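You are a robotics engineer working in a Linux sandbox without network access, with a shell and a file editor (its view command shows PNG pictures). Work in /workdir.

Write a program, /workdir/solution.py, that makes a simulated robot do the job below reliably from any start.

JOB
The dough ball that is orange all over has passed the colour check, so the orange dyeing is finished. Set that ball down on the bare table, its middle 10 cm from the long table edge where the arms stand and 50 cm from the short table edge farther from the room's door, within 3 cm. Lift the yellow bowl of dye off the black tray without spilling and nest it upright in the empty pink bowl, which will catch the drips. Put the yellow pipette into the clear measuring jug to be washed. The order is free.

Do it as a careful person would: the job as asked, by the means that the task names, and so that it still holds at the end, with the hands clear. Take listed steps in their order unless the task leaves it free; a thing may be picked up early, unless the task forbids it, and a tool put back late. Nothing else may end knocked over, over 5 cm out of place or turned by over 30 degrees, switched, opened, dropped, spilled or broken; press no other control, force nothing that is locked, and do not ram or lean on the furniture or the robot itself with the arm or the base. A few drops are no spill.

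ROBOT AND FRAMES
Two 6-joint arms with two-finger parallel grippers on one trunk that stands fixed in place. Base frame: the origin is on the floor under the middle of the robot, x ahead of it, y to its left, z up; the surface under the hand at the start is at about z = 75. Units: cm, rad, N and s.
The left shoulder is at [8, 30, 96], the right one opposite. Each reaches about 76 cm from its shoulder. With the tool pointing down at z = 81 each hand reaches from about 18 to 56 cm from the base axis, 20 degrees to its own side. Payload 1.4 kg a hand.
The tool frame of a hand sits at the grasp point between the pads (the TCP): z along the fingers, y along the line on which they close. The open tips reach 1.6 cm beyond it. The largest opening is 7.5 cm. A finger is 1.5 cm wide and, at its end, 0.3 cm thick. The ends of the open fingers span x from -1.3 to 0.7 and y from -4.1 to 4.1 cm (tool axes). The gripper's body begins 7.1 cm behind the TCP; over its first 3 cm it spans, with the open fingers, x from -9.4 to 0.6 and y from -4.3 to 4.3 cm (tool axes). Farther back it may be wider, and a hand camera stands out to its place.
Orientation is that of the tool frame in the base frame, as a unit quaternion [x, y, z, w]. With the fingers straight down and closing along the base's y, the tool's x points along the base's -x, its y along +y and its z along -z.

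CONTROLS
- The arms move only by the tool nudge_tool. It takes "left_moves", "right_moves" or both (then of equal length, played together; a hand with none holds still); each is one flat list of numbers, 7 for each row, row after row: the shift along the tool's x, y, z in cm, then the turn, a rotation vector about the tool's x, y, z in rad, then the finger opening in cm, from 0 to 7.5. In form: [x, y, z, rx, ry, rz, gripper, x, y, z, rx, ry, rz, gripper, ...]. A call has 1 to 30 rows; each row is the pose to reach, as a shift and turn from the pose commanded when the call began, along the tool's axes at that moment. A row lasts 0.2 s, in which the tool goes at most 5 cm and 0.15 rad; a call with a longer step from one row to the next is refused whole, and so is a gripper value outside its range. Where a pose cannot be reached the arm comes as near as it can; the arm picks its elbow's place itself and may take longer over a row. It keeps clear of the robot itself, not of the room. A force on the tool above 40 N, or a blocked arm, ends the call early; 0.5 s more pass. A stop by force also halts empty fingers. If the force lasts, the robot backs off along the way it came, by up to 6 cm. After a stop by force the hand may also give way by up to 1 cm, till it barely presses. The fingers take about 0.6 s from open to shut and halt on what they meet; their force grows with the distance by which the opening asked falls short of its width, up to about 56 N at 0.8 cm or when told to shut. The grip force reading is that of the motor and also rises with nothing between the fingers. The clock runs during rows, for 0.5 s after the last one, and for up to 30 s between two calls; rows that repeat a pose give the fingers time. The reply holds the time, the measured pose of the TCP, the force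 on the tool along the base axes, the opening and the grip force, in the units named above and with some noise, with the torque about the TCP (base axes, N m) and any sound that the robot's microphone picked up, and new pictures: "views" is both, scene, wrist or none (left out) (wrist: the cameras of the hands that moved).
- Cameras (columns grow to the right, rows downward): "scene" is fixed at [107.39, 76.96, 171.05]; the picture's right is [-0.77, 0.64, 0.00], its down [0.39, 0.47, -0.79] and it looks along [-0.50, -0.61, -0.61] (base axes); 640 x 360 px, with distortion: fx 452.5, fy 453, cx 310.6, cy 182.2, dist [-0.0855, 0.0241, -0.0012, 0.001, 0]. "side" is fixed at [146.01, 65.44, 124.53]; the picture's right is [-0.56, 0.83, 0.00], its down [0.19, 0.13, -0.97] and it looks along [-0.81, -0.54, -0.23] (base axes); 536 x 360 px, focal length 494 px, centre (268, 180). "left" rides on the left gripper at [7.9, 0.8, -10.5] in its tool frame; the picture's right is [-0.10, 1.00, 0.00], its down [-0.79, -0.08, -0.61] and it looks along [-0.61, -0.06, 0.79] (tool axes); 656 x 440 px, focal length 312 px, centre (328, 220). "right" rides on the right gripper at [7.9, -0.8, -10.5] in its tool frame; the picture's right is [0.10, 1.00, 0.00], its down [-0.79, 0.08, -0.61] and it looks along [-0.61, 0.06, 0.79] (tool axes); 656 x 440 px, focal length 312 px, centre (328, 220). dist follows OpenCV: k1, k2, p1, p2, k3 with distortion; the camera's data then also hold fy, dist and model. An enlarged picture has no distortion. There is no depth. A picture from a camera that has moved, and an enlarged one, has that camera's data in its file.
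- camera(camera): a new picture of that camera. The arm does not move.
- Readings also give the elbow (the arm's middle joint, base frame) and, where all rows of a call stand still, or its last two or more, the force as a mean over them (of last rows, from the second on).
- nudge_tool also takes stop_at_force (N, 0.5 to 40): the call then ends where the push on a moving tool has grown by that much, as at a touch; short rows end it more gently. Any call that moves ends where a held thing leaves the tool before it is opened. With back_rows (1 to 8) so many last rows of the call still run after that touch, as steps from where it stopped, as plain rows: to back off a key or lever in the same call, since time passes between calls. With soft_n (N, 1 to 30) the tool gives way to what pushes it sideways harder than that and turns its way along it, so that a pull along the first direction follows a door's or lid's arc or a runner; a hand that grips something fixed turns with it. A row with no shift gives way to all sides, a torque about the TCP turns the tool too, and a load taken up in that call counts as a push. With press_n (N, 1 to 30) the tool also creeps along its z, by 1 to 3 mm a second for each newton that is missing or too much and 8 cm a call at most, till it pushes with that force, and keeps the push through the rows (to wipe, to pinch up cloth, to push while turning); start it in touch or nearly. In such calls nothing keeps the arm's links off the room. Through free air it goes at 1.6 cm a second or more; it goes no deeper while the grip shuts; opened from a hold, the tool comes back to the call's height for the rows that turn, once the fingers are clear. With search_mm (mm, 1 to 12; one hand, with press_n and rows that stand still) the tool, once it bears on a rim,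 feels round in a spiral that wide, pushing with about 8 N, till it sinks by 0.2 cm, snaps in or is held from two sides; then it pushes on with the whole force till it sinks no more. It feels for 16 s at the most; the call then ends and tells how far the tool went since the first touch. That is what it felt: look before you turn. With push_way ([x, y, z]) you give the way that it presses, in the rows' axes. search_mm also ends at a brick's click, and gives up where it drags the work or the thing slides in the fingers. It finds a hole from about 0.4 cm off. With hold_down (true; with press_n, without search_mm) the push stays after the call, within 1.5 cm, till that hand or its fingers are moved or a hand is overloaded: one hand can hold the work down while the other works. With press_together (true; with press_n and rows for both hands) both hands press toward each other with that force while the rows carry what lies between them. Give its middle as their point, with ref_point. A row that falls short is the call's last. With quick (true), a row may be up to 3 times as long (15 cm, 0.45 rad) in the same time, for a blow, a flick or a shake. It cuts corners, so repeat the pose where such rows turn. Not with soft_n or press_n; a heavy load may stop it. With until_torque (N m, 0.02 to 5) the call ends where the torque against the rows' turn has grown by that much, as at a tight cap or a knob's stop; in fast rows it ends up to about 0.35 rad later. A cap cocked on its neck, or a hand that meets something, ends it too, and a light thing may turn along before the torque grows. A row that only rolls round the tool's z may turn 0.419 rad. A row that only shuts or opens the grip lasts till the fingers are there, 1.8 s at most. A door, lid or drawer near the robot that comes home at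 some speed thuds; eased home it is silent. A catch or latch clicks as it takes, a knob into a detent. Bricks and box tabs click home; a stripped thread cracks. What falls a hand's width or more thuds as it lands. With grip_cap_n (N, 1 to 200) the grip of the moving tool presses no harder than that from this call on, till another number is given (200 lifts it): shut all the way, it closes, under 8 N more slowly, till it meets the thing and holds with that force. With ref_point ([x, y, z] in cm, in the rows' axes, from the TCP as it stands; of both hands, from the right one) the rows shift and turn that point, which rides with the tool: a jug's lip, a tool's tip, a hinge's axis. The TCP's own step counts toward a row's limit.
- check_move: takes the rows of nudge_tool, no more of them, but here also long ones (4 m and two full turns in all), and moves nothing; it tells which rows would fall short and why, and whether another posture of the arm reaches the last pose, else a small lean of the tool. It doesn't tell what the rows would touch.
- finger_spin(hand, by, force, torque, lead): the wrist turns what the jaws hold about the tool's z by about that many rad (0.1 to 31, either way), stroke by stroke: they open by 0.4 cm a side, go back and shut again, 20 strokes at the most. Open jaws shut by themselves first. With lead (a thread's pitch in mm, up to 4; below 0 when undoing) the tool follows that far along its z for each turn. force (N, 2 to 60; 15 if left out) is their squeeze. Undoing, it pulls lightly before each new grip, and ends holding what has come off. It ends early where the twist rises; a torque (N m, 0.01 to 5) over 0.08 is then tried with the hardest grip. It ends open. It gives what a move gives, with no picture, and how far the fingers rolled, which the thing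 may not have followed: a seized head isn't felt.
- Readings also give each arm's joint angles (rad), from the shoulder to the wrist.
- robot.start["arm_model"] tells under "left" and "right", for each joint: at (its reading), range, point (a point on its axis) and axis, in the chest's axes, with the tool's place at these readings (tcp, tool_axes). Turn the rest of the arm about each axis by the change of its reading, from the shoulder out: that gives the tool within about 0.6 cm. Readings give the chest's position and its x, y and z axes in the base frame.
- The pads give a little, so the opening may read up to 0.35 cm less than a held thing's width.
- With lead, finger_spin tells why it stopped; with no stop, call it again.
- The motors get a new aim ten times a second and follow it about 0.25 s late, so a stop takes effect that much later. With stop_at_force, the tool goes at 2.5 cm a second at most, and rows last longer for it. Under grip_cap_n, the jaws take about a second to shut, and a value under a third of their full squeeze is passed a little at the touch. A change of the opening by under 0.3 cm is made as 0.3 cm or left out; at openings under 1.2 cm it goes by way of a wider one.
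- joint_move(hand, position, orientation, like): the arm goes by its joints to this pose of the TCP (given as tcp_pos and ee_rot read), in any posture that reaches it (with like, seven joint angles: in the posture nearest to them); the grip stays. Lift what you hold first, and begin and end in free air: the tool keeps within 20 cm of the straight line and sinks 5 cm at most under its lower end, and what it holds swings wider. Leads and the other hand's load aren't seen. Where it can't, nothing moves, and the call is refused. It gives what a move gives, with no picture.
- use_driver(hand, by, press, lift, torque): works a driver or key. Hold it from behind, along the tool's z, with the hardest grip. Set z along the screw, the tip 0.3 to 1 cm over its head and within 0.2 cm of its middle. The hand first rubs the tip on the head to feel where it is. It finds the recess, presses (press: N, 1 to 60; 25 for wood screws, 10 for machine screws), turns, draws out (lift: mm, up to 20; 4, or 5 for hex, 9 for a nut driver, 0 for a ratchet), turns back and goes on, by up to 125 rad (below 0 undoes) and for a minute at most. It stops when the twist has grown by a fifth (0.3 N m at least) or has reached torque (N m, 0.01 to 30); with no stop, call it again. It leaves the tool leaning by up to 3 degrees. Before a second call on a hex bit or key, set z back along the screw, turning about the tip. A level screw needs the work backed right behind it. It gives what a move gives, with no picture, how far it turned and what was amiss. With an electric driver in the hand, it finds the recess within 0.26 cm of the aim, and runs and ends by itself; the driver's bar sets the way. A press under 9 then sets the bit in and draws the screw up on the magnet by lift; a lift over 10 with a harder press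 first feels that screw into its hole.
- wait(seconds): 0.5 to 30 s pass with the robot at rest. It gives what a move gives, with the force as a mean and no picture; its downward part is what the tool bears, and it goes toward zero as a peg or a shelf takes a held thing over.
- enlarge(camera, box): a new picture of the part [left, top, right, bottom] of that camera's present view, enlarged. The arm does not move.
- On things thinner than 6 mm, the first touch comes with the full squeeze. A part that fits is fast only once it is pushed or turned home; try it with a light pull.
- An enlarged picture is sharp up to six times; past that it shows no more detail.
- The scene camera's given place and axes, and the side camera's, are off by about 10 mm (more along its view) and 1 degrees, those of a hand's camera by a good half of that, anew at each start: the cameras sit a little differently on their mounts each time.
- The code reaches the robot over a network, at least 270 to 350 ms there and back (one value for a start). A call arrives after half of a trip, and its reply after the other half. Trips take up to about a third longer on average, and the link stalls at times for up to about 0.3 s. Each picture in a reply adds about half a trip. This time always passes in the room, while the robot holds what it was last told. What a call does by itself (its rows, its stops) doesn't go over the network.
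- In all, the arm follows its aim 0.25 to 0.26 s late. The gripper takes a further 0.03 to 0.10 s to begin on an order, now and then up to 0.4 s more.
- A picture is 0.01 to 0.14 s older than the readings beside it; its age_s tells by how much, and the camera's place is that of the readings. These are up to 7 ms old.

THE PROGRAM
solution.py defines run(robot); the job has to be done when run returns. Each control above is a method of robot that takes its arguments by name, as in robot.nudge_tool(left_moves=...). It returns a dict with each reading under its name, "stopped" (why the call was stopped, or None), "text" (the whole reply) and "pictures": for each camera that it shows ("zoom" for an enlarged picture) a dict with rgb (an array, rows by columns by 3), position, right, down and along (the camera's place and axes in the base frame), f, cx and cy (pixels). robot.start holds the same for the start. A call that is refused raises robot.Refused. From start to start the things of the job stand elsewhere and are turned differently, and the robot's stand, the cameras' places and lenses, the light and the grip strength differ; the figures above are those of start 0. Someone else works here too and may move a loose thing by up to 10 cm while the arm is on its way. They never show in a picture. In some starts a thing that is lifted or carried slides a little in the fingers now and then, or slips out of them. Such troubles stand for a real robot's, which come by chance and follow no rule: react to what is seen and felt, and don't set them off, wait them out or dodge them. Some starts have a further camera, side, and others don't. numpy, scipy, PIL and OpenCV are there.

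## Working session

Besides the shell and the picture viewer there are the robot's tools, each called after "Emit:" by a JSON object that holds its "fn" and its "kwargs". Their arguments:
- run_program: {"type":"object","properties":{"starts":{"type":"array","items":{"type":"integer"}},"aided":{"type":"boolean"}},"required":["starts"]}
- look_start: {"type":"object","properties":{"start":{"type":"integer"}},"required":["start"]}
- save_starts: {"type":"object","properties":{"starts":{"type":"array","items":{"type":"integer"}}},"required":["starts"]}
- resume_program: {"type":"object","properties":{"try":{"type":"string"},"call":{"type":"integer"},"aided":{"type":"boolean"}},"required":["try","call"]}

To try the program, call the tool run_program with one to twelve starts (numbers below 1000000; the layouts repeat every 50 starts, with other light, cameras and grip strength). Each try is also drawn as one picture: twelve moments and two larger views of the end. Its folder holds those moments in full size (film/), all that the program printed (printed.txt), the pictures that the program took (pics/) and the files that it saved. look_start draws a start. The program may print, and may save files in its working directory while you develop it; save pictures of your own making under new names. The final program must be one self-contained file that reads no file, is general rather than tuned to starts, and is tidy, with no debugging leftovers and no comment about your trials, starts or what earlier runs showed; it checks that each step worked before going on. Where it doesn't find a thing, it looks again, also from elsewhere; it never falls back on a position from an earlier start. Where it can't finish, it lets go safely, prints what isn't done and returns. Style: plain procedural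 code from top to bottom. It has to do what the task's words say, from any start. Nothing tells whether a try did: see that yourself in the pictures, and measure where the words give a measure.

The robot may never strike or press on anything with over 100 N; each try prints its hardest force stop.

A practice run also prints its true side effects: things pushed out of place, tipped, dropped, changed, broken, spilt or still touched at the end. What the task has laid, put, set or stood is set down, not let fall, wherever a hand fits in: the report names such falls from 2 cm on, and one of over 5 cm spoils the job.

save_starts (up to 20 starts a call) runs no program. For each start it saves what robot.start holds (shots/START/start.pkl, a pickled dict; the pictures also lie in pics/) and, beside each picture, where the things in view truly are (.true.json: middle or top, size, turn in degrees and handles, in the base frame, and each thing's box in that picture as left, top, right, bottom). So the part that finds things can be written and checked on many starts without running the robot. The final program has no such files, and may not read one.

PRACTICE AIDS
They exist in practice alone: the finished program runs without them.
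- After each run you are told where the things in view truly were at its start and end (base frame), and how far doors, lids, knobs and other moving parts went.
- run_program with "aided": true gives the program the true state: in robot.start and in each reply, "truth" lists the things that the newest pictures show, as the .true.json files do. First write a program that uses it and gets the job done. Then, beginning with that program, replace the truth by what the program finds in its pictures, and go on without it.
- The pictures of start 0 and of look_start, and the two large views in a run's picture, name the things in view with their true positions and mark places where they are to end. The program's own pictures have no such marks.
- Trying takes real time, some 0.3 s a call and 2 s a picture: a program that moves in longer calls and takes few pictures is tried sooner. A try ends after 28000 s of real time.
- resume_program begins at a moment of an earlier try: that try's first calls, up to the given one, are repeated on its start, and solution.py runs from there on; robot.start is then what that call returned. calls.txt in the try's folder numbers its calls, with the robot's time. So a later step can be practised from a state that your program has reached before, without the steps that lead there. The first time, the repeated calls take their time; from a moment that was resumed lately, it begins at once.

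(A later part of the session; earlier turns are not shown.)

```bash
cd /workdir; cat src/20_move.py src/40_plan.py
```

```text
# ---------------------------------------------------------------- moving

FRICTION = np.array([0.22, 0.72, 0.5, 0.43, 0.35, 0.32])
BACKLASH = np.array([0.15, 0.0, 0.0, 0.0, 0.0, 0.0])
LEAST_BEND = 9.0
WIDE = 7.5


class Stopped(Exception):
    """A move has ended early: the hand met something, or lost what it held."""


def read_pose(reply, hand):
    return np.array(reply[hand + "_tcp_pos"]), Rotation.from_quat(reply[hand + "_ee_rot"]).as_matrix()


def new_arm(robot, hand):
    """An arm's state: its last reply and command, what it holds, its failed grasps and its calibration."""
    return SimpleNamespace(robot=robot, hand=hand, reply=robot.start, command=read_pose(robot.start, hand),
                           opening=WIDE, held=None, failed=[], sag=np.zeros(6), play=np.zeros(6), way=np.zeros(6),
                           error=np.zeros(6), shift=np.zeros(3), mount=np.zeros(3), balance=np.ones(3))


def read_joints(arm):
    return joints_of(arm.hand, *read_pose(arm.reply, arm.hand))[0]


def true_pose(arm, joints):
    """Where the tool really is when the motors read these angles."""
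    tcp, frame = pose_of(arm.hand, joints + arm.error)
    return tcp + arm.shift, frame


def tool_pose(arm):
    return true_pose(arm, read_joints(arm) + arm.play)


def finger_gap(arm):
    return arm.reply[arm.hand + "_finger_gap"]


def holds(arm):
    """Whether the fingers are still held apart by the thing that they have taken."""
    return finger_gap(arm) > 0.6 * arm.held.gap and "left the tool" not in (arm.reply["stopped"] or "")


def send(arm, commands, **options):
    """Play these commanded poses as rows."""
    for first in range(0, len(commands), 30):
        (origin, axes), before = arm.command, read_joints(arm)
        rows = [[*(axes.T @ (tcp - origin)), *Rotation.from_matrix(axes.T @ frame).as_rotvec(), arm.opening]
                for tcp, frame in commands[first:first + 30]]
        arm.reply = arm.robot.nudge_tool(**{arm.hand + "_moves": np.ravel(rows).tolist()}, **options)
        arm.command = commands[first + len(rows) - 1]
        arm.play = np.clip(arm.play + before - read_joints(arm), -BACKLASH, BACKLASH)
        fell_short = any(float(cm) > 0.5 for cm in re.findall(r"short by ([\d.]+) cm", arm.reply["text"]))
        if arm.reply["stopped"] or fell_short:
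            arm.command = read_pose(arm.reply, arm.hand)
            raise Stopped(arm.reply["stopped"] or "the pose is out of reach")
        if arm.held and not holds(arm):
            raise Stopped("the fingers are empty")


def set_fingers(arm, opening, rows=4, **options):
    arm.opening = opening
    send(arm, [arm.command] * rows, **options)


def relax(arm):
    """Stop pressing: command the pose that the tool has."""
    arm.sag, arm.way = np.zeros(6), np.zeros(6)
    send(arm, [read_pose(arm.reply, arm.hand)] * 2)


def path(arm, start, end, speed):
    """Poses a row apart on a straight line that starts and ends softly, turning as the wrist can."""
    first, last = (joints_of(arm.hand, *pose)[0] for pose in (start, end))
    swept = abs(last[0] - first[0]) + abs(np.sum(last[1:4] - first[1:4])) + np.abs(last[4:] - first[4:]).sum()
    count = int(1.5 * max(np.linalg.norm(end[0] - start[0]) / (0.2 * speed), swept / min(6.0, 0.7 * speed))) + 2
    time = np.arange(1, count + 1) / count
    return [(start[0] + s * (end[0] - start[0]), pose_of(arm.hand, first + s * (last - first))[1])
            for s in time * time * (3 - 2 * time)]


def motor_angles(arm, tcp, frame, sag):
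    """The angles to ask of the motors for this pose, if the tool sags by this shift and turn."""
    frame = Rotation.from_rotvec(sag[3:]).as_matrix() @ frame
    angles = joints_of(arm.hand, tcp + sag[:3] - arm.shift, frame)[0] - arm.error
    return angles + max(angles[2] + LEAST_BEND, 0.0) * np.array([0.0, 0.5, -1.0, 0.5, 0.0, 0.0])


def follow(arm, poses, touching=False):
    """Go through these poses, leading each joint by what friction holds it back, and learn the sag."""
    at = motor_angles(arm, *tool_pose(arm), arm.sag)
    lead, commands = joints_of(arm.hand, *arm.command)[0] - at, []
    for pose in poses:
        goal = motor_angles(arm, *pose, arm.sag)
        moving = np.abs(goal - at) > 0.1
        arm.way = np.where(moving, np.sign(goal - at), arm.way)
        at, lead = np.where(moving, goal, at), np.where(moving, arm.way * (FRICTION + BACKLASH), lead)
        commands.append(pose_of(arm.hand, at + lead))
    send(arm, commands + commands[-1:] * 2)
    if not touching:
        tcp, frame = tool_pose(arm)
        short = np.concatenate([poses[-1][0] - tcp, Rotation.from_matrix(poses[-1][1] @ frame.T).as_rotvec()])
        most = np.repeat([2.0, 0.06], 3)
        arm.sag = np.clip(arm.sag + 0.6 * short, -most, most)


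def within_reach(arm, tcp, frame):
    """The pose, drawn toward the arm's base as far as it takes to reach it."""
    nearer = tcp - np.arange(0, 30, 0.25)[:, None] * level(heading_to(arm.hand, tcp))
    return nearer[np.argmax(reach_margin(arm, nearer, frame[None].repeat(len(nearer), axis=0)) > 0)], frame


def move(arm, tcp, frame, speed=6.0, touching=False):
    follow(arm, path(arm, tool_pose(arm), within_reach(arm, tcp, frame), speed), touching)


def settle(arm, tcp, frame, speed=5.0):
    """Go straight to a pose, then nudge each joint by what it is still off."""
    if np.linalg.norm(tool_pose(arm)[0] - tcp) > 1.0:
        move(arm, tcp, frame, speed)
    for _ in range(3):
        if np.linalg.norm(tool_pose(arm)[0] - tcp) < 0.3:
            break
        off = motor_angles(arm, tcp, frame, np.zeros(6)) - motor_angles(arm, *tool_pose(arm), np.zeros(6))
        off = np.where(np.abs(off) > 0.1, off.clip(-1.5, 1.5), 0.0)
        before, arm.way = arm.way, np.where(off, np.sign(off), arm.way)
        command = joints_of(arm.hand, *arm.command)[0] + off + 0.7 * (arm.way - before) * (FRICTION + BACKLASH)
        send(arm, path(arm, arm.command, pose_of(arm.hand, command), 3.0))


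def rise(arm, height, speed=6.0):
    tcp, frame = tool_pose(arm)
    move(arm, tcp + height * UP, frame, speed)


def clearance(arm, poses, things):
    """The room that the hand, and what it holds, has at each of these poses."""
    tcp, frame = (np.array(part) for part in zip(*poses))
    free = room(arm, tcp, frame, max(arm.opening, finger_gap(arm)), things)
    if arm.held:
        points = placed(arm.held.outline, tcp, frame)
        free = np.min([free, gap_to(things, points), points[..., 2].min(axis=1) - TABLE_Z], axis=0)
    return free


def travel(arm, tcp, frame, things, speed=14.0):
    """Go to a pose: straight if the way is clear, else over the lowest height that is."""
    ends = [tool_pose(arm), within_reach(arm, tcp, frame)]
    tight = clearance(arm, ends, things)
    for z in np.arange(min(p[2] for p, _ in ends), TABLE_Z + 35, 1.0):
        stops = [within_reach(arm, p + max(z - p[2], 0) * UP, f) for p, f in ends]
        way = path(arm, *stops, 6.0)
        wanted = (tight + 0.3 * cdist([p for p, _ in way], [p for p, _ in ends])).min(axis=1).clip(max=2.0)
        if (clearance(arm, way, things) > wanted - 0.2).all():
            break
    stops = ends[:1] + [stop for stop, (p, _) in zip(stops, ends) if z > p[2] + 0.1] + ends[1:]
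    follow(arm, [pose for a, b in zip(stops, stops[1:]) for pose in path(arm, a, b, speed)])


def lookout(hand, heading, distance, height, tilt):
    return arm_base(hand) + distance * level(heading) + (TABLE_Z + height) * UP, tool_frame(heading, tilt)


def resting_pose(arm):
    return lookout(arm.hand, 20 * SIDE[arm.hand], 26, 24, 10)


def park(arm, things):
    if np.linalg.norm(tool_pose(arm)[0] - resting_pose(arm)[0]) > 3:
        travel(arm, *resting_pose(arm), things)


# ---------------------------------------------------------------- planning

LEAST_EASE, ENOUGH_EASE = 0.6, 2.0
HOVER, FAR_LOOK = 7.0, 9.0
NEAR_LOOK = {"ball": 4.2, "pipette": 4.2, "yellow": 5.6}
PIPETTE_OPENING, BOWL_OPENING = 3.0, 3.0
DEEP_PINCH, RIM_PINCH = 3.5, 1.0


def obstacles(w, *left_out):
    """All that stands on the table, but for the named things."""
    return cKDTree(np.vstack([w.clutter] + [outline_of(name, thing) for name, thing in w.things.items()
                                            if name not in left_out]))


def table_spots(w, step):
    """A grid over the part of the table that lies before the robot."""
    inward, along = combinations(np.arange(4.0, 24.0, step), np.arange(-36.0, 36.0, step))
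    return w.table.corner + inward[:, None] * w.table.inward + (along - dot(w.table.corner, w.table.along))[:, None] * w.table.along


def options(**columns):
    return SimpleNamespace(**columns)


def ball_grasps(arm, middle):
    swerve, tilt = combinations(np.arange(-60, 61, 10), np.arange(10, 51, 5))
    frame = tool_frame(heading_to(arm.hand, middle) + swerve, tilt)
    return options(tcp=middle - frame @ [-0.3, 0.0, 0.3], frame=frame, opening=WIDE,
                   cost=0.012 * tilt + 0.003 * abs(swerve))


def bowl_grasps(arm, middle, depth, up=UP):
    """Pinches of the near rim, this deep, the fingers along the wall and the middle of their pads square on it."""
    swerve, extra, lean, roll = combinations(np.arange(-90, 91, 15), [0, 4, 8, 12], np.arange(-40, 41, 10), [-90, 90])
    heading = heading_to(arm.hand, middle) + swerve
    frame = tool_frame(heading, BOWL_SLOPE + extra, roll) @ turn([0, 1, 0], lean)
    pads = BOWL_HEIGHT * UP - (BOWL_RIM - 0.2) * level(heading) + depth / 2 * tool_frame(heading, BOWL_SLOPE)[..., 2]
    tcp = pads - frame @ [-0.3, 0.0, 1.6 - depth / 2]
    return options(tcp=middle + tcp @ righting(up), frame=righting(up).T @ frame, opening=BOWL_OPENING,
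                   cost=0.05 * extra + 0.012 * abs(lean) + 0.001 * abs(swerve))


def straightening_grasps(w, arm):
    """Pinches of the very rim of the bowl that leans in the pink one, and the same once it stands upright."""
    bowl = w.things["yellow"]
    return (bowl_grasps(arm, bowl.middle, RIM_PINCH, bowl.up),
            bowl_grasps(arm, at_height(w.things["pink"].middle, NESTED_RISE), RIM_PINCH))


def dipped(frame, angle):
    """The tool's axes, tipped so that the far side of the bowl in its pinch goes down by this angle."""
    return turn(unit(np.cross(UP, frame[2, 1] * frame[:, 1])), angle) @ frame


def levelled(arm):
    """The tool's axes, nearest to its present ones, with which the held bowl is upright."""
    frame = tool_pose(arm)[1]
    return righting(frame @ arm.held.up) @ frame


def stem_poses(hand, point, heading, tilt, lean):
    """Fingertips on the table astride the stem, tilted along it toward the heading and leaning across it."""
    frame = turn(UP, heading) @ turn([1, 0, 0], lean) @ tool_frame(180, -tilt)
    tips = placed(hand_outline(hand, 0.8)[:6], np.zeros((len(frame), 3)), frame)
    return at_height(point - frame @ [-0.4, 0.0, 1.2], -tips[..., 2].min(axis=1)), frame


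def carrying_grasps(arm, pipette):
    """Grasps of the pipette's stem near its balance point."""
    flip, tilt, lean = combinations([0, 180], np.arange(-50, 31, 5), [-10, -5, 0, 5, 10])
    tcp, frame = stem_poses(arm.hand, pipette.middle, pipette.heading + flip, tilt, lean)
    return options(tcp=tcp, frame=frame, opening=PIPETTE_OPENING, cost=(tilt / 45) ** 2 + 0.05 * abs(lean))


def hanging_grasps(arm, middle, heading, tilt, lean):
    """Grasps near the pipette's thin end, from which the bulb hangs down once the hand is tilted."""
    tcp, frame = stem_poses(arm.hand, middle - 3.6 * level(heading), heading, tilt, lean)
    return options(tcp=tcp, frame=frame, opening=PIPETTE_OPENING, cost=0.04 * (35 - tilt) + 0.05 * abs(lean))


def way_back(frame):
    """The direction in which the hand comes to a thing and leaves it."""
    return unit(UP - frame[..., 2])


def grasp_ease(arm, grasps, things):
    """The ease of each grasp and of the ways to and from it; a grasp like a failed one counts less."""
    poses = [(grasps.tcp + way, grasps.frame) for way in (0.0, HOVER * UP, FAR_LOOK * way_back(grasps.frame))]
    ease = np.minimum(ease_of(arm, poses, grasps.opening, things), ENOUGH_EASE)
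    for tcp, frame in arm.failed:
        ease -= 0.4 * ((apart(grasps.tcp, tcp) < 2.0) & (angle_between(frame, grasps.frame) < 12))
    return ease


def plan_transfer(w, arm, name, grasps, places, things):
    """The best pair of a grasp and a place for this arm, or None if no pair will do."""
    thing, spin = w.things[name], turn(UP, places.turn)
    take, plan = grasp_ease(arm, grasps, things), None
    for i in np.argsort(grasps.cost - take):
        if take[i] < LEAST_EASE or plan and take[i] - grasps.cost[i] - places.cost.min() < plan.score + 0.1:
            continue
        puts = options(tcp=places.middle + spin @ (grasps.tcp[i] - thing.middle), frame=spin @ grasps.frame[i],
                       opening=grasps.opening)
        ease = np.minimum(grasp_ease(arm, puts, things), take[i])
        score = ease - grasps.cost[i] - places.cost
        j = np.argmax(np.where(ease < LEAST_EASE, -np.inf, score))
        if ease[j] >= LEAST_EASE and (plan is None or score[j] > plan.score):
            plan = SimpleNamespace(arm=arm, thing=thing, tcp=grasps.tcp[i], frame=grasps.frame[i], score=score[j],
                                   opening=grasps.opening, place=places.middle[j], turn=places.turn[j])
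    return plan


def round_places(middles, cost=0.0):
    """Places for a round thing, which may be set down turned any way."""
    middles = np.atleast_2d(middles)
    index, angle = combinations(np.arange(len(middles)), np.arange(-90, 91, 15))
    index = index.astype(int)
    return options(middle=middles[index], turn=angle, cost=np.resize(cost, len(middles))[index] + 0.002 * abs(angle))


def plan_ball(w):
    """Straight to the ball's place if an arm reaches both with ease, else to a free spot nearer to that place."""
    ball, things = w.things["ball"], obstacles(w, "ball")
    goal = at_height(w.target, 0.93 * BALL_RADIUS)
    spots = at_height(table_spots(w, 3.0), 0.93 * BALL_RADIUS)
    spots = spots[(gap_to(things, at_height(spots, 1.0)[:, None]) > 3.9) & (inside_edge(w, spots) > 6)]
    spots = spots[apart(spots, goal) < apart(ball.middle, goal) - 8]
    cost = np.maximum(0.04 * np.max([apart(spots, arm_base(hand)) for hand in SIDE], axis=0) - 1.0, 1.0)
    best = np.argsort(cost)[:12]
    places = round_places(np.vstack([goal, spots[best]]), np.append(0.0, cost[best]))
    return best_of(plan_transfer(w, arm, "ball", ball_grasps(arm, ball.middle), places, things) for arm in w.arms)


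def plan_bowl(w):
    places = round_places(w.things["pink"].middle + NESTED_RISE * UP)
    things = obstacles(w, "yellow", "pink")
    return best_of(plan_transfer(w, arm, "yellow", bowl_grasps(arm, w.things["yellow"].middle, DEEP_PINCH), places, things)
                   for arm in w.arms)


def plan_straightening(w, arm):
    """Which of the straightening grasps suits this arm best, on the high side of the rim; or None."""
    leaning, upright = straightening_grasps(w, arm)
    ease = np.minimum(*(grasp_ease(arm, grasps, obstacles(w, "yellow", "pink")) for grasps in (leaning, upright)))
    drop = (leaning.tcp - upright.tcp)[:, 2]
    score = np.where(ease < LEAST_EASE, -np.inf, ease - leaning.cost + 3.0 * drop)
    return SimpleNamespace(arm=arm, index=np.argmax(score), score=score.max()) if ease.max() >= LEAST_EASE else None


def plan_nesting(w, arm):
    """The turn of the hand, as near as may be to its present one, with which the held bowl goes into the pink one."""
    angle = np.arange(-120, 121, 5.0)
    frame = turn(UP, angle) @ levelled(arm)
    tcp = at_height(w.things["pink"].middle, NESTED_RISE) - frame @ arm.held.middle
    ease = grasp_ease(arm, options(tcp=tcp, frame=frame, opening=BOWL_OPENING), obstacles(w, "pink"))
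    return frame[np.argmax(ease - 0.004 * abs(angle))] if ease.max() > 0.3 else None


def plan_insertion(w, arm, end, axis):
    """How to stand a held pipette in the jug, given its lower end and its axis in tool axes."""
    jug, things = w.things["jug"].middle, obstacles(w, "pipette")
    swerve, tilt, ahead, short = combinations(np.arange(-20, 21, 10), np.arange(25, 76, 5), np.arange(-4, 3.1), [0, 0.7, 1.4, 2.5])
    heading = heading_to(arm.hand, jug) + swerve
    frame = tool_frame(heading, tilt)
    low = at_height(jug + ahead[:, None] * level(heading), 0.6 + short)
    tcp = low - frame @ end
    ease = ease_of(arm, [(tcp, frame)], 2.4, things)
    wall = np.minimum(JUG_RIM - apart(low - PIPETTE_LENGTH * frame @ axis, jug), JUG_FOOT - abs(ahead)) - 0.6
    ease = np.minimum(ease, wall)
    score = np.minimum(ease, 1.8) - 0.3 * short - 0.002 * abs(swerve) + 0.5 * (frame @ axis)[:, 2]
    for i in np.argsort(-score)[:60]:
        frames = tool_frame(heading[i], tilt[i] + np.arange(0, 46, 5))
        above = at_height(jug + min(ahead[i], 0) / 2 * level(heading[i]), JUG_HEIGHT + 2.5) - frames @ end
        for k in np.flatnonzero((reach_margin(arm, above, frames) > 0.5) & (ease[i] > LEAST_EASE)):
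            way = [np.array(part) for part in zip(*path(arm, (above[k], frames[k]), (tcp[i], frame[i]), 12.0))]
            if room(arm, *way, 2.4, things).min() > ease[i] - 0.3 and reach_margin(arm, *way).min() > 0:
                return SimpleNamespace(above=(above[k], frames[k]), inside=(tcp[i], frame[i]), score=score[i])
    return None


def plan_washing(w, arm):
    """A grasp of the pipette with which this arm can stand it in the jug."""
    pipette = w.things["pipette"]
    tilt, lean = combinations([25, 30, 35], [-10, -5, 0, 5, 10])
    grasps = hanging_grasps(arm, pipette.middle, np.full(len(tilt), pipette.heading), tilt, lean)
    ease = grasp_ease(arm, grasps, obstacles(w, "pipette"))
    i = np.argmax(np.where(ease < 1.0, -np.inf, ease - grasps.cost))
    axis = level(pipette.heading)
    end = (pipette.middle + PIPETTE_LENGTH / 2 * axis - grasps.tcp[i]) @ grasps.frame[i]
    if ease[i] < 1.0 or plan_insertion(w, arm, end, axis @ grasps.frame[i]) is None:
        return None
    return SimpleNamespace(arm=arm, thing=pipette, tcp=grasps.tcp[i], frame=grasps.frame[i],
                           opening=grasps.opening, end=end, axis=axis @ grasps.frame[i])


def plan_relaying(w, washer):
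    """How to lay the pipette where the washing arm can take it the right way."""
    pipette, things = w.things["pipette"], obstacles(w, "pipette")
    spots = table_spots(w, 2.0)
    index, heading = combinations(np.arange(len(spots)), np.arange(0, 360, 10))
    middle = at_height(spots[index.astype(int)], pipette.middle[2] - TABLE_Z)
    body = middle[:, None] + np.linspace(-0.5, 0.5, 9)[:, None] * PIPETTE_LENGTH * level(heading)[:, None]
    free = np.minimum(gap_to(things, body) - 1.0, inside_edge(w, body).min(axis=1))
    middle, heading, free = middle[free > 1.2], heading[free > 1.2], free[free > 1.2]
    ease = grasp_ease(washer, hanging_grasps(washer, middle, heading, np.full(len(heading), 25.0), 0 * heading), things)
    cost = 0.02 * apart(middle, pipette.middle) - 0.5 * np.minimum(free, 3.0) - ease
    good = [i for i in np.argsort(cost) if ease[i] > 1.5][:150]
    if not good:
        return None
    places = options(middle=middle[good], turn=wrapped(heading[good] - pipette.heading), cost=cost[good])
    return best_of(plan_transfer(w, arm, "pipette", carrying_grasps(arm, pipette), places, things) for arm in w.arms)
```

```bash
cd /workdir; cat src/45_look.py src/50_job.py
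```

```text
# ---------------------------------------------------------------- looking around

NAMES = ("jug", "yellow", "pink", "ball", "pipette")
VANTAGES = {"left": [(10, 27, 25, 8), (-30, 32, 27, 10), (-22, 44, 25, 15), (5, 42, 25, 15)],
            "right": [(0, 27, 27, 8), (35, 32, 27, 10), (25, 44, 25, 15), (-5, 42, 25, 15),
                      (-45, 42, 25, 15), (-35, 28, 25, 10)]}
NEAR, AFAR = 14.0, 34.0


def survey(w):
    """Look over the table with both hands, calibrate on it, and find its edges and all that is on it."""
    views = []
    for arm in w.arms:
        rise(arm, 9.0, 10.0)
    for swerve in (0, -10):
        for arm in w.arms:
            for heading, *rest in VANTAGES[arm.hand]:
                move(arm, *lookout(arm.hand, heading + swerve, *rest), 14.0)
                views.append(look(arm))
            move(arm, *resting_pose(arm), 14.0)
            own = [view for view in views if view.arm is arm]
            calibrate_mount(arm, own)
            calibrate_colours(arm, own)
        views = [developed(view) for view in views]
        for reach in (10.0, 1.5):
            calibrate_joints(w.arms, views, reach)
        w.table = find_table(views)
        for name in NAMES:
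            thing = find_jug(views) if name == "jug" else best_of([find(w, view, name) for view in views])
            if thing:
                w.things[name] = thing
        if w.table and len(w.things) == len(NAMES):
            break
    if w.table:
        w.target = w.table.corner + FROM_LONG_EDGE * w.table.inward + FROM_SHORT_EDGE * w.table.along
        w.clutter = find_clutter(w, views)


def see(w, arm, name, view=None):
    """Note where the named thing shows, and whatever else has been moved; tell whether that thing shows."""
    view = view or look(arm)
    for holder in w.arms:
        if holder.held:
            tcp, frame = tool_pose(holder)
            view.hidden |= grown(filled(view, project(view, tcp + holder.held.outline @ frame.T)), 8)
    shows = False
    for other in NAMES:
        thing = find(w, view, other) if other == name or other in w.things else None
        if thing and (other == name or thing.score > 0.6 and 2.5 < apart(thing.middle, w.things[other].middle) < 13):
            w.things[other] = thing
            shows |= other == name
    return shows


def by_nearness(w, point):
    return sorted(w.arms, key=lambda arm: apart(point, arm_base(arm.hand)))


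def other_arm(w, arm):
    return next(other for other in w.arms if other is not arm)


def make_way(w, arm):
    """Get the other arm out of this one's way."""
    park(other_arm(w, arm), obstacles(w))


def face(w, arm, point, standoff):
    """Bring a hand's camera to bear on a point, the hand about this far short of it."""
    distance = apart(point, arm_base(arm.hand))
    out = np.clip(distance - standoff, 24.0, 48.0)
    extra = np.clip(distance - out - NEAR, 0.0, 25.0)
    pose = lookout(arm.hand, heading_to(arm.hand, point), out, 21 + 0.25 * extra, 12 + 0.6 * extra)
    if not arm.held:
        arm.opening = WIDE
    travel(arm, *pose, obstacles(w), 10.0 if arm.held else 14.0)


def watch(w, busy, name):
    """Look at a thing with the arm that is not busy with it, from a safe distance."""
    arm = other_arm(w, busy)
    face(w, arm, w.things[name].middle, AFAR)
    return see(w, arm, name)


def look_for(w, name):
    """Look for a thing where it last was, with either hand, and then all over the table."""
    for arm in by_nearness(w, w.things[name].middle) if name in w.things else []:
        make_way(w, arm)
        face(w, arm, w.things[name].middle, NEAR)
        if see(w, arm, name):
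            return True
    for arm in w.arms:
        make_way(w, arm)
        arm.opening = WIDE
        for vantage in VANTAGES[arm.hand]:
            travel(arm, *lookout(arm.hand, *vantage), obstacles(w))
            if see(w, arm, name):
                return True
    return False


# ---------------------------------------------------------------- taking and setting down

GRIP_FORCE = {"ball": 4.5, "pipette": 10.0, "yellow": 200.0}
GRIP_WIDTH = {"ball": (4.0, 6.0), "pipette": (0.25, 1.6), "yellow": (0.15, 1.0)}
RELEASE_OPENING = {"ball": WIDE, "pipette": 2.4, "yellow": BOWL_OPENING}
EASING_SHUT = (2.6, 2.2, 1.8, 1.4, 1.0)
LIGHT_GRIP = 4.0
MOST_DIP, RISE_PER_DIP, PIVOT_HEIGHT = 15, 0.09, 3.8


def close_in(w, name, plan):
    """Come down on a thing, looking twice more; the grasp as last seen, or None if things have been moved."""
    arm, tcp, frame = plan.arm, plan.tcp, plan.frame
    make_way(w, arm)
    for step, distance in enumerate([FAR_LOOK, NEAR_LOOK[name], FAR_LOOK]):
        arm.opening = plan.opening if step else WIDE
        travel(arm, tcp + distance * way_back(frame), frame, obstacles(w), 6.0 if step else 14.0)
        shows, thing = see(w, arm, name), w.things[name]
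        turned = wrapped(thing.heading - plan.thing.heading)
        tcp, frame = thing.middle + turn(UP, turned) @ (plan.tcp - plan.thing.middle), turn(UP, turned) @ plan.frame
        if (not shows and distance == FAR_LOOK or apart(thing.middle, plan.thing.middle) > 2.5 or abs(turned) > 12
                or room(arm, tcp[None], frame[None], plan.opening, obstacles(w, name, "pink"))[0] < 0.1):
            break
        if shows and step:
            return tcp, frame
    arm.failed.append((plan.tcp, plan.frame))
    rise(arm, 5.0)
    return None


def shut_on(arm, name, force):
    """Shut the fingers on a thing, on the full bowl in small steps, and tell whether they have it."""
    for opening in EASING_SHUT if name == "yellow" else ():
        set_fingers(arm, opening, 1, grip_cap_n=LIGHT_GRIP)
    set_fingers(arm, 0.0, 8, grip_cap_n=force)
    return GRIP_WIDTH[name][0] < finger_gap(arm) < GRIP_WIDTH[name][1]


def grip(w, name, arm, tcp, frame):
    """Take hold of a thing at this grasp, or else back off; tell which."""
    if not shut_on(arm, name, GRIP_FORCE[name]):
        arm.failed.append((tcp, frame))
        back_off(arm, name)
        return False
    arm.held = in_hand(name, w.things.pop(name), tcp, frame, gap=finger_gap(arm), taken_at=tool_pose(arm))
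    return True


def in_hand(name, thing, tcp, frame, **more):
    """A held thing, in tool axes."""
    return SimpleNamespace(name=name, middle=(thing.middle - tcp) @ frame, axis=level(thing.heading) @ frame,
                           up=thing.up @ frame, outline=(outline_of(name, thing) - tcp) @ frame, **more)


def back_off(arm, name):
    """Open the fingers and draw them clear of a thing."""
    set_fingers(arm, RELEASE_OPENING[name], 5)
    tcp, frame = tool_pose(arm)
    move(arm, tcp + 3.0 * way_back(frame), frame, 3.0)
    rise(arm, 5.0)


def note_let_go(w, arm):
    """The hand no longer holds its thing, which should now lie right below it."""
    (tcp, frame), held, arm.held = tool_pose(arm), arm.held, None
    w.things[held.name] = new_thing(at_height(tcp + frame @ held.middle, RESTING_HEIGHT[held.name]),
                                    bearing(frame @ held.axis))


def set_down(w, arm, tcp, frame, speed=7.0):
    """Carry the held thing to where it touches down with the tool at this pose, and let go of it."""
    name = arm.held.name
    travel(arm, tcp + 3.0 * UP, frame, obstacles(w), speed)
    settle(arm, tcp + 1.2 * UP, frame, 4.0)
    move(arm, tcp - 0.4 * UP, frame, 2.0, touching=True)
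    relax(arm)
    note_let_go(w, arm)
    back_off(arm, name)


def free_hands(w):
    """Put back whatever is still held, and lift the hands clear."""
    for arm in w.arms:
        if arm.held and not holds(arm):
            w.bowl_dropped |= arm.held.name == "yellow"
            note_let_go(w, arm)
        if arm.held:
            make_way(w, arm)
            set_down(w, arm, *arm.held.taken_at, 5.0)
        elif tool_pose(arm)[0][2] < TABLE_Z + 18:
            arm.sag = np.zeros(6)
            set_fingers(arm, min(finger_gap(arm) + 2.0, WIDE))
            rise(arm, HOVER)


# ---------------------------------------------------------------- the pipette

def take_pipette(w, plan):
    grasp = close_in(w, "pipette", plan)
    if grasp is None:
        return False
    arm, (tcp, frame) = plan.arm, grasp
    settle(arm, tcp + 1.2 * UP, frame)
    move(arm, tcp - 0.6 * UP, frame, 2.0, touching=True)
    relax(arm)
    if not grip(w, "pipette", arm, tcp, frame):
        return False
    rise(arm, 4.0)
    return True


def stand_in_jug(w, arm):
    """Lower the held pipette into the jug, once the other hand's camera has seen that the jug is still there."""
    end = arm.held.middle + PIPETTE_LENGTH / 2 * arm.held.axis
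    for _ in range(3):
        make_way(w, arm)
        face(w, arm, w.things["jug"].middle, NEAR)
        if not see(w, arm, "jug") and not watch(w, arm, "jug"):
            break
        jug, way = w.things["jug"], plan_insertion(w, arm, end, arm.held.axis)
        if way is None:
            break
        travel(arm, *way.above, obstacles(w), 10.0)
        settle(arm, *way.above)
        if watch(w, arm, "jug") and apart(w.things["jug"].middle, jug.middle) > 1.5:
            continue
        w.things["jug"] = jug
        move(arm, *way.inside, 5.0, touching=True)
        arm.held = None
        set_fingers(arm, RELEASE_OPENING["pipette"], 5)
        move(arm, *way.above, 6.0)
        return
    free_hands(w)


def handle_pipette(w):
    """Stand the pipette in the jug, or first lay it where the arm nearer to the jug can take it the right way."""
    if not ("jug" in w.things or look_for(w, "jug")) or not look_for(w, "pipette"):
        return w.things.pop("pipette", None) is not None
    washer = by_nearness(w, w.things["jug"].middle)[0]
    plan = plan_washing(w, washer)
    if plan:
        if take_pipette(w, plan):
            stand_in_jug(w, washer)
        return True
    plan = plan_relaying(w, washer)
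    if plan and take_pipette(w, plan):
        frame = turn(UP, plan.turn) @ plan.frame
        set_down(w, plan.arm, plan.place - frame @ plan.arm.held.middle, frame, 9.0)
    return plan is not None


def pipette_done(w):
    """Whether the pipette shows in the jug from two sides, or from one and nowhere else."""
    if "pipette" in w.things or "jug" not in w.things:
        return False
    sides = []
    for arm in by_nearness(w, w.things["jug"].middle)[::-1]:
        make_way(w, arm)
        face(w, arm, w.things["jug"].middle, NEAR)
        view = look(arm)
        see(w, arm, "jug", view)
        sides.append(in_jug(view, w.things["jug"]))
    return all(sides) or any(sides) and not look_for(w, "pipette")


# ---------------------------------------------------------------- the ball

def handle_ball(w):
    """Set the ball down at its place, or first where the other arm can reach it."""
    plan = "ball" in w.things and plan_ball(w)
    grasp = plan and close_in(w, "ball", plan)
    if grasp:
        arm, frame = plan.arm, turn(UP, plan.turn) @ plan.frame
        settle(arm, *grasp, 4.0)
        w.ball_set_down = False
        if grip(w, "ball", arm, *tool_pose(arm)):
            rise(arm, 3.0, 4.0)
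            set_down(w, arm, plan.place - frame @ arm.held.middle, frame)
            w.ball_set_down = True
    return bool(plan)


def ball_done(w):
    return look_for(w, "ball") and w.ball_set_down and apart(w.things["ball"].middle, w.target) < 1.3


# ---------------------------------------------------------------- the bowl

def lift_bowl(arm):
    """Take up the full bowl's weight, which bends the arm down and in, and lift it straight up."""
    tcp, frame = tool_pose(arm)
    outward = level(heading_to(arm.hand, tcp))
    arm.sag += np.concatenate([0.7 * outward + 1.2 * UP, np.radians(2.2) * np.cross(outward, UP)])
    move(arm, tcp + 3.0 * UP, frame, 3.0)


def look_past_bowl(w, arm):
    """See how the held bowl hangs, and tell whether the pink bowl shows."""
    view, held = look(arm), arm.held
    bowl = track(view, "yellow", view.hidden, view.tcp + view.frame @ held.middle, (0.6, 0.8, 6.0))
    if bowl and bowl.cover > 0.4:
        arm.held = in_hand("yellow", bowl, view.tcp, view.frame, gap=held.gap, taken_at=held.taken_at)
    return see(w, arm, "pink", view)


def over_pink(w, arm, frame, height):
    """The pose at which the held bowl's foot is this high over the middle of the pink bowl."""
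    return at_height(w.things["pink"].middle, height) - frame @ arm.held.middle, frame


def release_bowl(arm):
    """Let go by degrees, so that the bowl settles before it is free."""
    set_fingers(arm, 0.0, 4, grip_cap_n=LIGHT_GRIP)
    set_fingers(arm, finger_gap(arm) + 0.03, 3)
    back_off(arm, "yellow")


def let_bowl_in(w, arm, upright):
    """Dip the bowl's far side till it rests in the pink one with the fingers clear of that, and let go."""
    for dip in range(MOST_DIP + 1):
        tcp, frame = over_pink(w, arm, dipped(upright, dip), NESTED_RISE + RISE_PER_DIP * dip)
        tcp -= PIVOT_HEIGHT * (frame @ arm.held.up) * FLAT
        if (tcp + hand_outline(arm.hand, arm.held.gap)[:6] @ frame.T)[:, 2].min() > TABLE_Z + BOWL_HEIGHT + 0.3:
            break
    move(arm, tcp, frame, 2.0, touching=True)
    unloading = -0.6 * arm.sag
    move(arm, tcp - 0.3 * UP + unloading[:3], Rotation.from_rotvec(unloading[3:]).as_matrix() @ frame, 1.5, touching=True)
    arm.held, arm.sag = None, np.zeros(6)
    w.things["yellow"] = new_thing(at_height(w.things["pink"].middle, NESTED_RISE))
    release_bowl(arm)


def nest_bowl(w, arm):
    """Line the held bowl up over the pink one by sight, and lower it in."""
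    for _ in range(5):
        frame = plan_nesting(w, arm)
        if frame is None:
            break
        travel(arm, *over_pink(w, arm, frame, BOWL_HEIGHT + 2.3), obstacles(w), 6.0)
        settle(arm, *over_pink(w, arm, frame, BOWL_HEIGHT + 2.3), 3.0)
        if not look_past_bowl(w, arm) and not watch(w, arm, "pink"):
            break
        frame = levelled(arm)
        if apart(tool_pose(arm)[0], over_pink(w, arm, frame, 0.0)[0]) > 0.7 or angle_between(tool_pose(arm)[1], frame) > 4:
            continue
        entered = over_pink(w, arm, frame, BOWL_HEIGHT - 1.2)
        move(arm, *entered, 3.0, touching=True)
        if tool_pose(arm)[0][2] > entered[0][2] + 0.8:
            rise(arm, 3.0, 3.0)
            continue
        let_bowl_in(w, arm, frame)
        return
    free_hands(w)


def note_nested(w, bowl):
    w.things.update(yellow=bowl, pink=new_thing(at_height(bowl.middle + PIVOT_HEIGHT * bowl.up, 0.0)))


def bowl_in_pink(w):
    """Whether the yellow bowl stands or leans at the pink one's place, raised on it, with pink showing below."""
    yellow, pink = w.things.get("yellow"), w.things.get("pink")
    if not (yellow and pink) or apart(yellow.middle, pink.middle) > BOWL_RIM:
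        return False
    for arm in by_nearness(w, pink.middle):
        make_way(w, arm)
        face(w, arm, yellow.middle, NEAR)
        view = look(arm)
        bowl = track(view, "yellow", view.hidden, at_height(yellow.middle, NESTED_RISE), (2.0, 0.7, 10.0))
        if bowl and in_pink(view, bowl):
            note_nested(w, bowl)
            return True
    return False


def straighten_bowl(w):
    """Take the leaning bowl lightly by the high side of its rim, and bring that down till it is upright."""
    plan = best_of(plan_straightening(w, arm) for arm in w.arms)
    if plan is None:
        return False
    arm, i, leaning = plan.arm, plan.index, straightening_grasps(w, plan.arm)[0]
    make_way(w, arm)
    arm.opening = BOWL_OPENING
    travel(arm, leaning.tcp[i] + 4.0 * way_back(leaning.frame[i]), leaning.frame[i], obstacles(w), 8.0)
    view, before = look(arm), w.things["yellow"]
    bowl = track(view, "yellow", view.hidden, before.middle, (1.0, 0.5, 10.0))
    if bowl and apart(bowl.middle, before.middle) < 1.5:
        note_nested(w, bowl)
        leaning, upright = straightening_grasps(w, arm)
        settle(arm, leaning.tcp[i], leaning.frame[i], 3.0)
        if shut_on(arm, "yellow", LIGHT_GRIP):
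            move(arm, upright.tcp[i] - 0.2 * UP, upright.frame[i], 1.2, touching=True)
        release_bowl(arm)
    return True


def handle_bowl(w):
    if bowl_in_pink(w):
        return straighten_bowl(w)
    plan = look_for(w, "pink") and look_for(w, "yellow") and plan_bowl(w)
    grasp = plan and close_in(w, "yellow", plan)
    if grasp:
        arm, (tcp, frame) = plan.arm, grasp
        settle(arm, tcp, frame, 3.0)
        if grip(w, "yellow", arm, tcp, dipped(frame, np.degrees(np.arcsin(abs(frame[2, 1]))) - BOWL_SLOPE)):
            lift_bowl(arm)
            nest_bowl(w, arm)
    return bool(plan)


def bowl_done(w):
    return bowl_in_pink(w) and w.things["yellow"].up[2] > np.cos(np.radians(3.5))


# ---------------------------------------------------------------- the job

STEPS = [("the pipette is not in the jug", handle_pipette, pipette_done),
         ("the orange ball is not at its place", handle_ball, ball_done),
         ("the yellow bowl is not nested in the pink one", handle_bowl, bowl_done)]
ATTEMPTS = 6


def guarded(w, action, after_stop):
    """What the action tells; if a move is cut short, get the hands free and tell after_stop."""
    for retry in range(4):
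        try:
            if not retry:
                return action(w)
            free_hands(w)
            break
        except (Stopped, w.robot.Refused) as reason:
            print("A move was cut short:", reason)
    return after_stop


def carry_out(w, handle, done):
    """Repeat a step until a look shows that it is done, or there is no way left to do it."""
    for _ in range(ATTEMPTS):
        if guarded(w, done, False):
            return True
        if not guarded(w, handle, True):
            break
    return guarded(w, done, False)


def park_both(w):
    for arm in w.arms:
        park(arm, obstacles(w))


def run(robot):
    w = SimpleNamespace(robot=robot, arms=[new_arm(robot, hand) for hand in SIDE], things={},
                        table=None, clutter=None, ball_set_down=False, bowl_dropped=False)
    guarded(w, survey, None)
    if w.clutter is None:
        print("Nothing is done: the table's edges were not found.")
        return
    for _, handle, done in STEPS:
        carry_out(w, handle, done)
    left_over = [words for words, handle, done in STEPS if not carry_out(w, handle, done)]
    guarded(w, park_both, None)
    print("Not done: " + "; ".join(left_over) + "." if left_over else "All three steps are done.")
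    if w.bowl_dropped:
        print("The yellow bowl slipped out of the fingers on the way, so dye may be spilled.")
```

```bash
cd /workdir; cat src/30a.py
```

```text
# ---------------------------------------------------------------- the hand cameras

FINGERTIPS = np.array([[0.6, -3.9, 1.55], [0.6, 3.9, 1.55]])
JOINT_ERRORS = np.array([0.8, 0.8, 0.8, 4.0, 4.0, 4.0])
JOINT_DRIFTS = np.array([0.1, 0.15, 0.15, 0.15, 0.15, 0.15])
SHIFT = 0.2
WOOD = np.array([1.58, 1.0, 0.65])


def view_of(arm, picture):
    """A picture of this hand's camera, with the arm's joints and the camera's place in tool axes."""
    start = arm.robot.start["pictures"][arm.hand]
    tcp, frame = read_pose(arm.robot.start, arm.hand)
    axes = Rotation.from_matrix(np.column_stack([start["right"], start["down"], start["along"]])).as_matrix()
    view = SimpleNamespace(arm=arm, joints=read_joints(arm) + arm.play, gap=finger_gap(arm),
                           eye=(start["position"] - tcp) @ frame, eye_axes=frame.T @ axes,
                           f=picture["f"], centre=np.array([picture["cx"], picture["cy"]]) - 0.5,
                           rgb=cv2.GaussianBlur(picture["rgb"].astype(np.float32) / 255, (0, 0), 0.8))
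    return developed(view)


def developed(view):
    """Apply the arm's calibration to a view: its pose, its colours and the part that the hand hides."""
    aimed(view)
    rgb = view.rgb * view.arm.balance.astype(np.float32)
    only_red_clipped = (view.rgb[..., 0] > 0.97) & (view.rgb[..., 1] < 0.95)
    overlit_wood = only_red_clipped & (abs(rgb[..., 2] - 0.7 * rgb[..., 1]) < 0.1 * rgb[..., 1])
    rgb[overlit_wood, 0] = np.maximum(rgb[overlit_wood, 0], 1.47 * rgb[overlit_wood, 1])
    view.hsv = cv2.cvtColor(rgb, cv2.COLOR_RGB2HSV)
    outline = project(view, view.tcp + hand_outline(view.arm.hand, view.gap)[:FINGER_POINTS + 22] @ view.frame.T)
    fingers = outline[:FINGER_POINTS].reshape(-1, 2, 3, 2)
    hand = np.any([filled(view, part) for part in (fingers[:, 0], fingers[:, 1], outline[FINGER_POINTS:])], axis=0)
    view.hidden = grown(hand, 5) | grown(grown(hand, 16) & (view.hsv[..., 1] < 0.5) & (view.hsv[..., 2] < 0.3), 1)
    return view


def aimed(view, drift=0.0):
    view.tcp, view.frame = true_pose(view.arm, view.joints + drift)
    view.position = view.tcp + view.frame @ (view.eye + view.arm.mount)
    view.axes = view.frame @ view.eye_axes
    return view


def look(arm):
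    return view_of(arm, arm.robot.camera(camera=arm.hand)["pictures"][arm.hand])


def project(view, points):
    local = (points - view.position) @ view.axes
    return view.centre + view.f * local[..., :2] / np.maximum(local[..., 2:], 1e-3)


def rays(view, pixels):
    flat = (pixels - view.centre) / view.f
    return unit(np.concatenate([flat, np.ones_like(flat[..., :1])], axis=-1) @ view.axes.T)


def on_plane(view, pixels, height):
    """Where the rays through these pixels come down to this height above the table."""
    along = rays(view, pixels)
    return view.position + along * (TABLE_Z + height - view.position[2]) / np.minimum(along[..., 2:], -1e-3)


def sample(view, image, points):
    """The image's values where these points show; NaN outside the picture."""
    pixels = project(view, points).astype(np.float32).reshape(-1, points.shape[-2], 2)
    values = cv2.remap(image.astype(np.float32), pixels, None, cv2.INTER_LINEAR, borderValue=np.nan)
    return values.reshape(points.shape[:-1])


def plan_grid(step, height):
    """Points that cover the room before the robot, as a map with rows along x."""
    x, y = np.meshgrid(np.arange(28, 88, step), np.arange(-90, 62, step), indexing="ij")
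    return np.stack([x, y, np.full(x.shape, TABLE_Z + height)], axis=-1)


def disc(radius):
    return cv2.getStructuringElement(cv2.MORPH_ELLIPSE, (2 * int(radius) + 1,) * 2)


def grown(mask, radius):
    return cv2.dilate(mask.astype(np.uint8), disc(radius)) > 0


def shrunk(mask, radius):
    return ~grown(~mask, radius)


def filled(view, pixels):
    """The mask of these pixels' convex hull."""
    hull = cv2.convexHull(np.round(np.clip(pixels, -5000, 5000)).reshape(-1, 2).astype(np.int32))
    return cv2.fillConvexPoly(np.zeros(view.rgb.shape[:2], np.uint8), hull, 1) > 0


def blobs(mask, least):
    """The mask's connected parts of at least this many pixels, the largest first."""
    _, labels, stats, _ = cv2.connectedComponentsWithStats(mask.astype(np.uint8))
    return [labels == i for i in np.argsort(-stats[:, cv2.CC_STAT_AREA]) if i and stats[i, cv2.CC_STAT_AREA] >= least]


def coloured(view, hues, saturations, least_value):
    hue, saturation, value = np.moveaxis(view.hsv, -1, 0)
    return (((hue - hues[0]) % 360 < hues[1] - hues[0]) & (saturation > saturations[0])
            & (saturation <= saturations[1]) & (value > least_value))


def wooden(view):
    return coloured(view, (8, 34), (0.3, 0.82), 0.12)


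def calibrate_colours(arm, views):
    """Balance the camera's colours so that the table's wood looks the same in every light."""
    wood = np.vstack([view.rgb[wooden(view) & (view.rgb[..., 0] < 0.95)] for view in views])
    if len(wood) > 10000:
        arm.balance = WOOD / np.median(wood / wood[:, 1:2], axis=0)


def calibrate_mount(arm, views):
    """Find where the camera really sits, from the open fingers: they alone are dark in every view."""
    value = np.max([view.hsv[..., 2] for view in views], axis=0)
    fingers = blobs(grown(shrunk(value < 0.5 * np.median(value[:220]), 1), 1), 5000)
    if not fingers:
        return
    rows, columns = np.nonzero(np.any(fingers, axis=0))
    view, tips = views[0], []
    for half in (columns < view.centre[0], columns > view.centre[0]):
        top = half & (rows <= rows[half].min() + 2)
        tips.append([columns[top].mean(), rows[top].mean()])

    def miss(mount):
        local = (FINGERTIPS - view.eye - mount) @ view.eye_axes
        return (view.centre + view.f * local[:, :2] / local[:, 2:] - tips).ravel()

    fit = least_squares(miss, np.zeros(3))
    if np.abs(fit.fun).max() < 6 and np.linalg.norm(fit.x) < 3:
        arm.mount = fit.x


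def table_marks(view):
    """The table's grain and scratches, seen as from above: their places, pixels and descriptors."""
    grid = plan_grid(0.1, 0.0)
    near = apart(grid, view.position) < 2.0 * (view.position[2] - TABLE_Z)
    wood = shrunk(grown(near & (sample(view, wooden(view), grid) > 0.5), 3), 5).astype(np.float32)
    grey = wood * np.log(np.nan_to_num(sample(view, view.rgb[..., 1], grid)) + 0.04)
    detail = wood * (grey - cv2.GaussianBlur(grey, (0, 0), 7) / (cv2.GaussianBlur(wood, (0, 0), 7) + 1e-4))
    detail = np.clip(128 + 35 * detail / np.sqrt(cv2.GaussianBlur(detail ** 2, (0, 0), 12) + 1e-4), 0, 255).astype(np.uint8)
    sift = cv2.SIFT_create(2500, contrastThreshold=0.03)
    upright = {mark.pt: cv2.KeyPoint(*mark.pt, max(mark.size, 5), 0)
               for mark in sift.detect(detail, shrunk(wood > 0, 4).astype(np.uint8))}
    marks, descriptors = sift.compute(detail, list(upright.values()))
    places = grid[0, 0] + 0.1 * np.array([(mark.pt[1], mark.pt[0], 0) for mark in marks]).reshape(-1, 3)
    return SimpleNamespace(view=view, places=places, pixels=project(view, places), descriptors=descriptors)


def common_marks(a, b, reach):
    """The pixels at which two views show the same marks on the table, if these seem no farther apart than reach."""
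    if min(len(a.places), len(b.places)) < 15:
        return None
    near = (cdist(a.places, b.places) < reach).astype(np.uint8)
    pairs = [(two[0].queryIdx, two[0].trainIdx) for two in cv2.BFMatcher().knnMatch(a.descriptors, b.descriptors, 2, near)
             if len(two) == 2 and two[0].distance < min(0.85 * two[1].distance, 330)]
    if len(pairs) < 15:
        return None
    i, j = np.transpose(pairs)
    agree = np.flatnonzero(cv2.findHomography(a.places[i, :2], b.places[j, :2], cv2.RANSAC, 0.15)[1])
    agree = agree[::len(agree) // 120 + 1]
    return (a.view, b.view, a.pixels[i[agree]], b.pixels[j[agree]]) if len(agree) >= 15 else None


def mark_misses(links):
    """By how many pixels the views disagree on their common marks, the large misses damped."""
    miss = np.concatenate([np.zeros(0)] + [(project(b, on_plane(a, in_a, 0.0)) - in_b).ravel()
                                           for a, b, in_a, in_b in links])
    return miss / (1 + miss ** 2) ** 0.25


def calibrate_joints(arms, views, reach):
    """Find how far each joint lies from its reading, so that all views agree on the table's top."""
    marks = [table_marks(view) for view in views]
    links = list(filter(None, (common_marks(a, b, reach) for k, a in enumerate(marks) for b in marks[:k])))

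    def misses(x):
        errors, drifts = x[:9 * len(arms)].reshape(-1, 9), x[9 * len(arms):].reshape(-1, 6)
        for arm, error in zip(arms, errors):
            start = read_pose(arm.robot.start, arm.hand)
            arm.error = error[:6] * JOINT_ERRORS
            arm.shift = start[0] - pose_of(arm.hand, joints_of(arm.hand, *start)[0] + arm.error)[0] + SHIFT * error[6:]
        for view, drift in zip(views, drifts):
            aimed(view, drift * JOINT_DRIFTS)
        return np.concatenate([x, mark_misses(links)])

    misses(least_squares(misses, np.zeros(9 * len(arms) + 6 * len(views)), max_nfev=25).x)
    return links


def mosaic(views, images, step, height):
    """The median of what the views show of each point of a map at this height; NaN where none does."""
    grid = plan_grid(step, height)
    layers = np.sort([np.where(apart(grid, view.position) < 1.6 * (view.position[2] - TABLE_Z),
                               sample(view, np.where(view.hidden, np.nan, image), grid), np.nan)
                      for view, image in zip(views, images)], axis=0)
    return grid, np.take_along_axis(layers, np.isfinite(layers).sum(axis=0, keepdims=True) // 2 % len(views), axis=0)[0]


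def find_table(views):
    """The table's corner at the robot's right, away from the door, and the directions of its edges."""
    grid, redness = mosaic(views, [view.rgb[..., 0] - view.rgb[..., 2] for view in views], 0.2, 0.0)
    step = np.nan_to_num(redness[4:] - redness[:-4]).clip(0, 0.3)
    x, y = grid[2:-2][step > 0.1][:, :2].T
    slopes, bins = np.arange(-0.2, 0.2, 0.002), np.arange(28, 70, 0.2) + 0.1
    votes = np.array([np.convolve(np.histogram(x - slope * y, bins, weights=step[step > 0.1])[0], [1, 2, 1], "same")
                      for slope in slopes])
    i, j = np.unravel_index(np.argmax(votes), votes.shape)
    along = unit(np.array([slopes[i], 1.0, 0.0]))
    inward, origin = np.cross(along, UP), np.array([bins[j] + 0.1, 0.0, TABLE_Z])

    way = np.arange(-90, 0, 0.1)
    strip = origin + way[:, None, None] * along + np.arange(1.5, 12, 0.5)[:, None] * inward
    wood = np.nansum([sample(view, np.where(view.hidden, np.nan, wooden(view) - 0.5), strip) for view in views], axis=(0, 2))
    k = np.argmin(np.cumsum(wood.clip(-5, 5)))
    if votes[i, j] < 100 or k < 20 or wood[k - 20:k].mean() > -2 or wood[k:k + 20].mean() < 2:
        return None
    return SimpleNamespace(corner=origin + (way[k] + 0.05) * along, inward=inward, along=along)
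```

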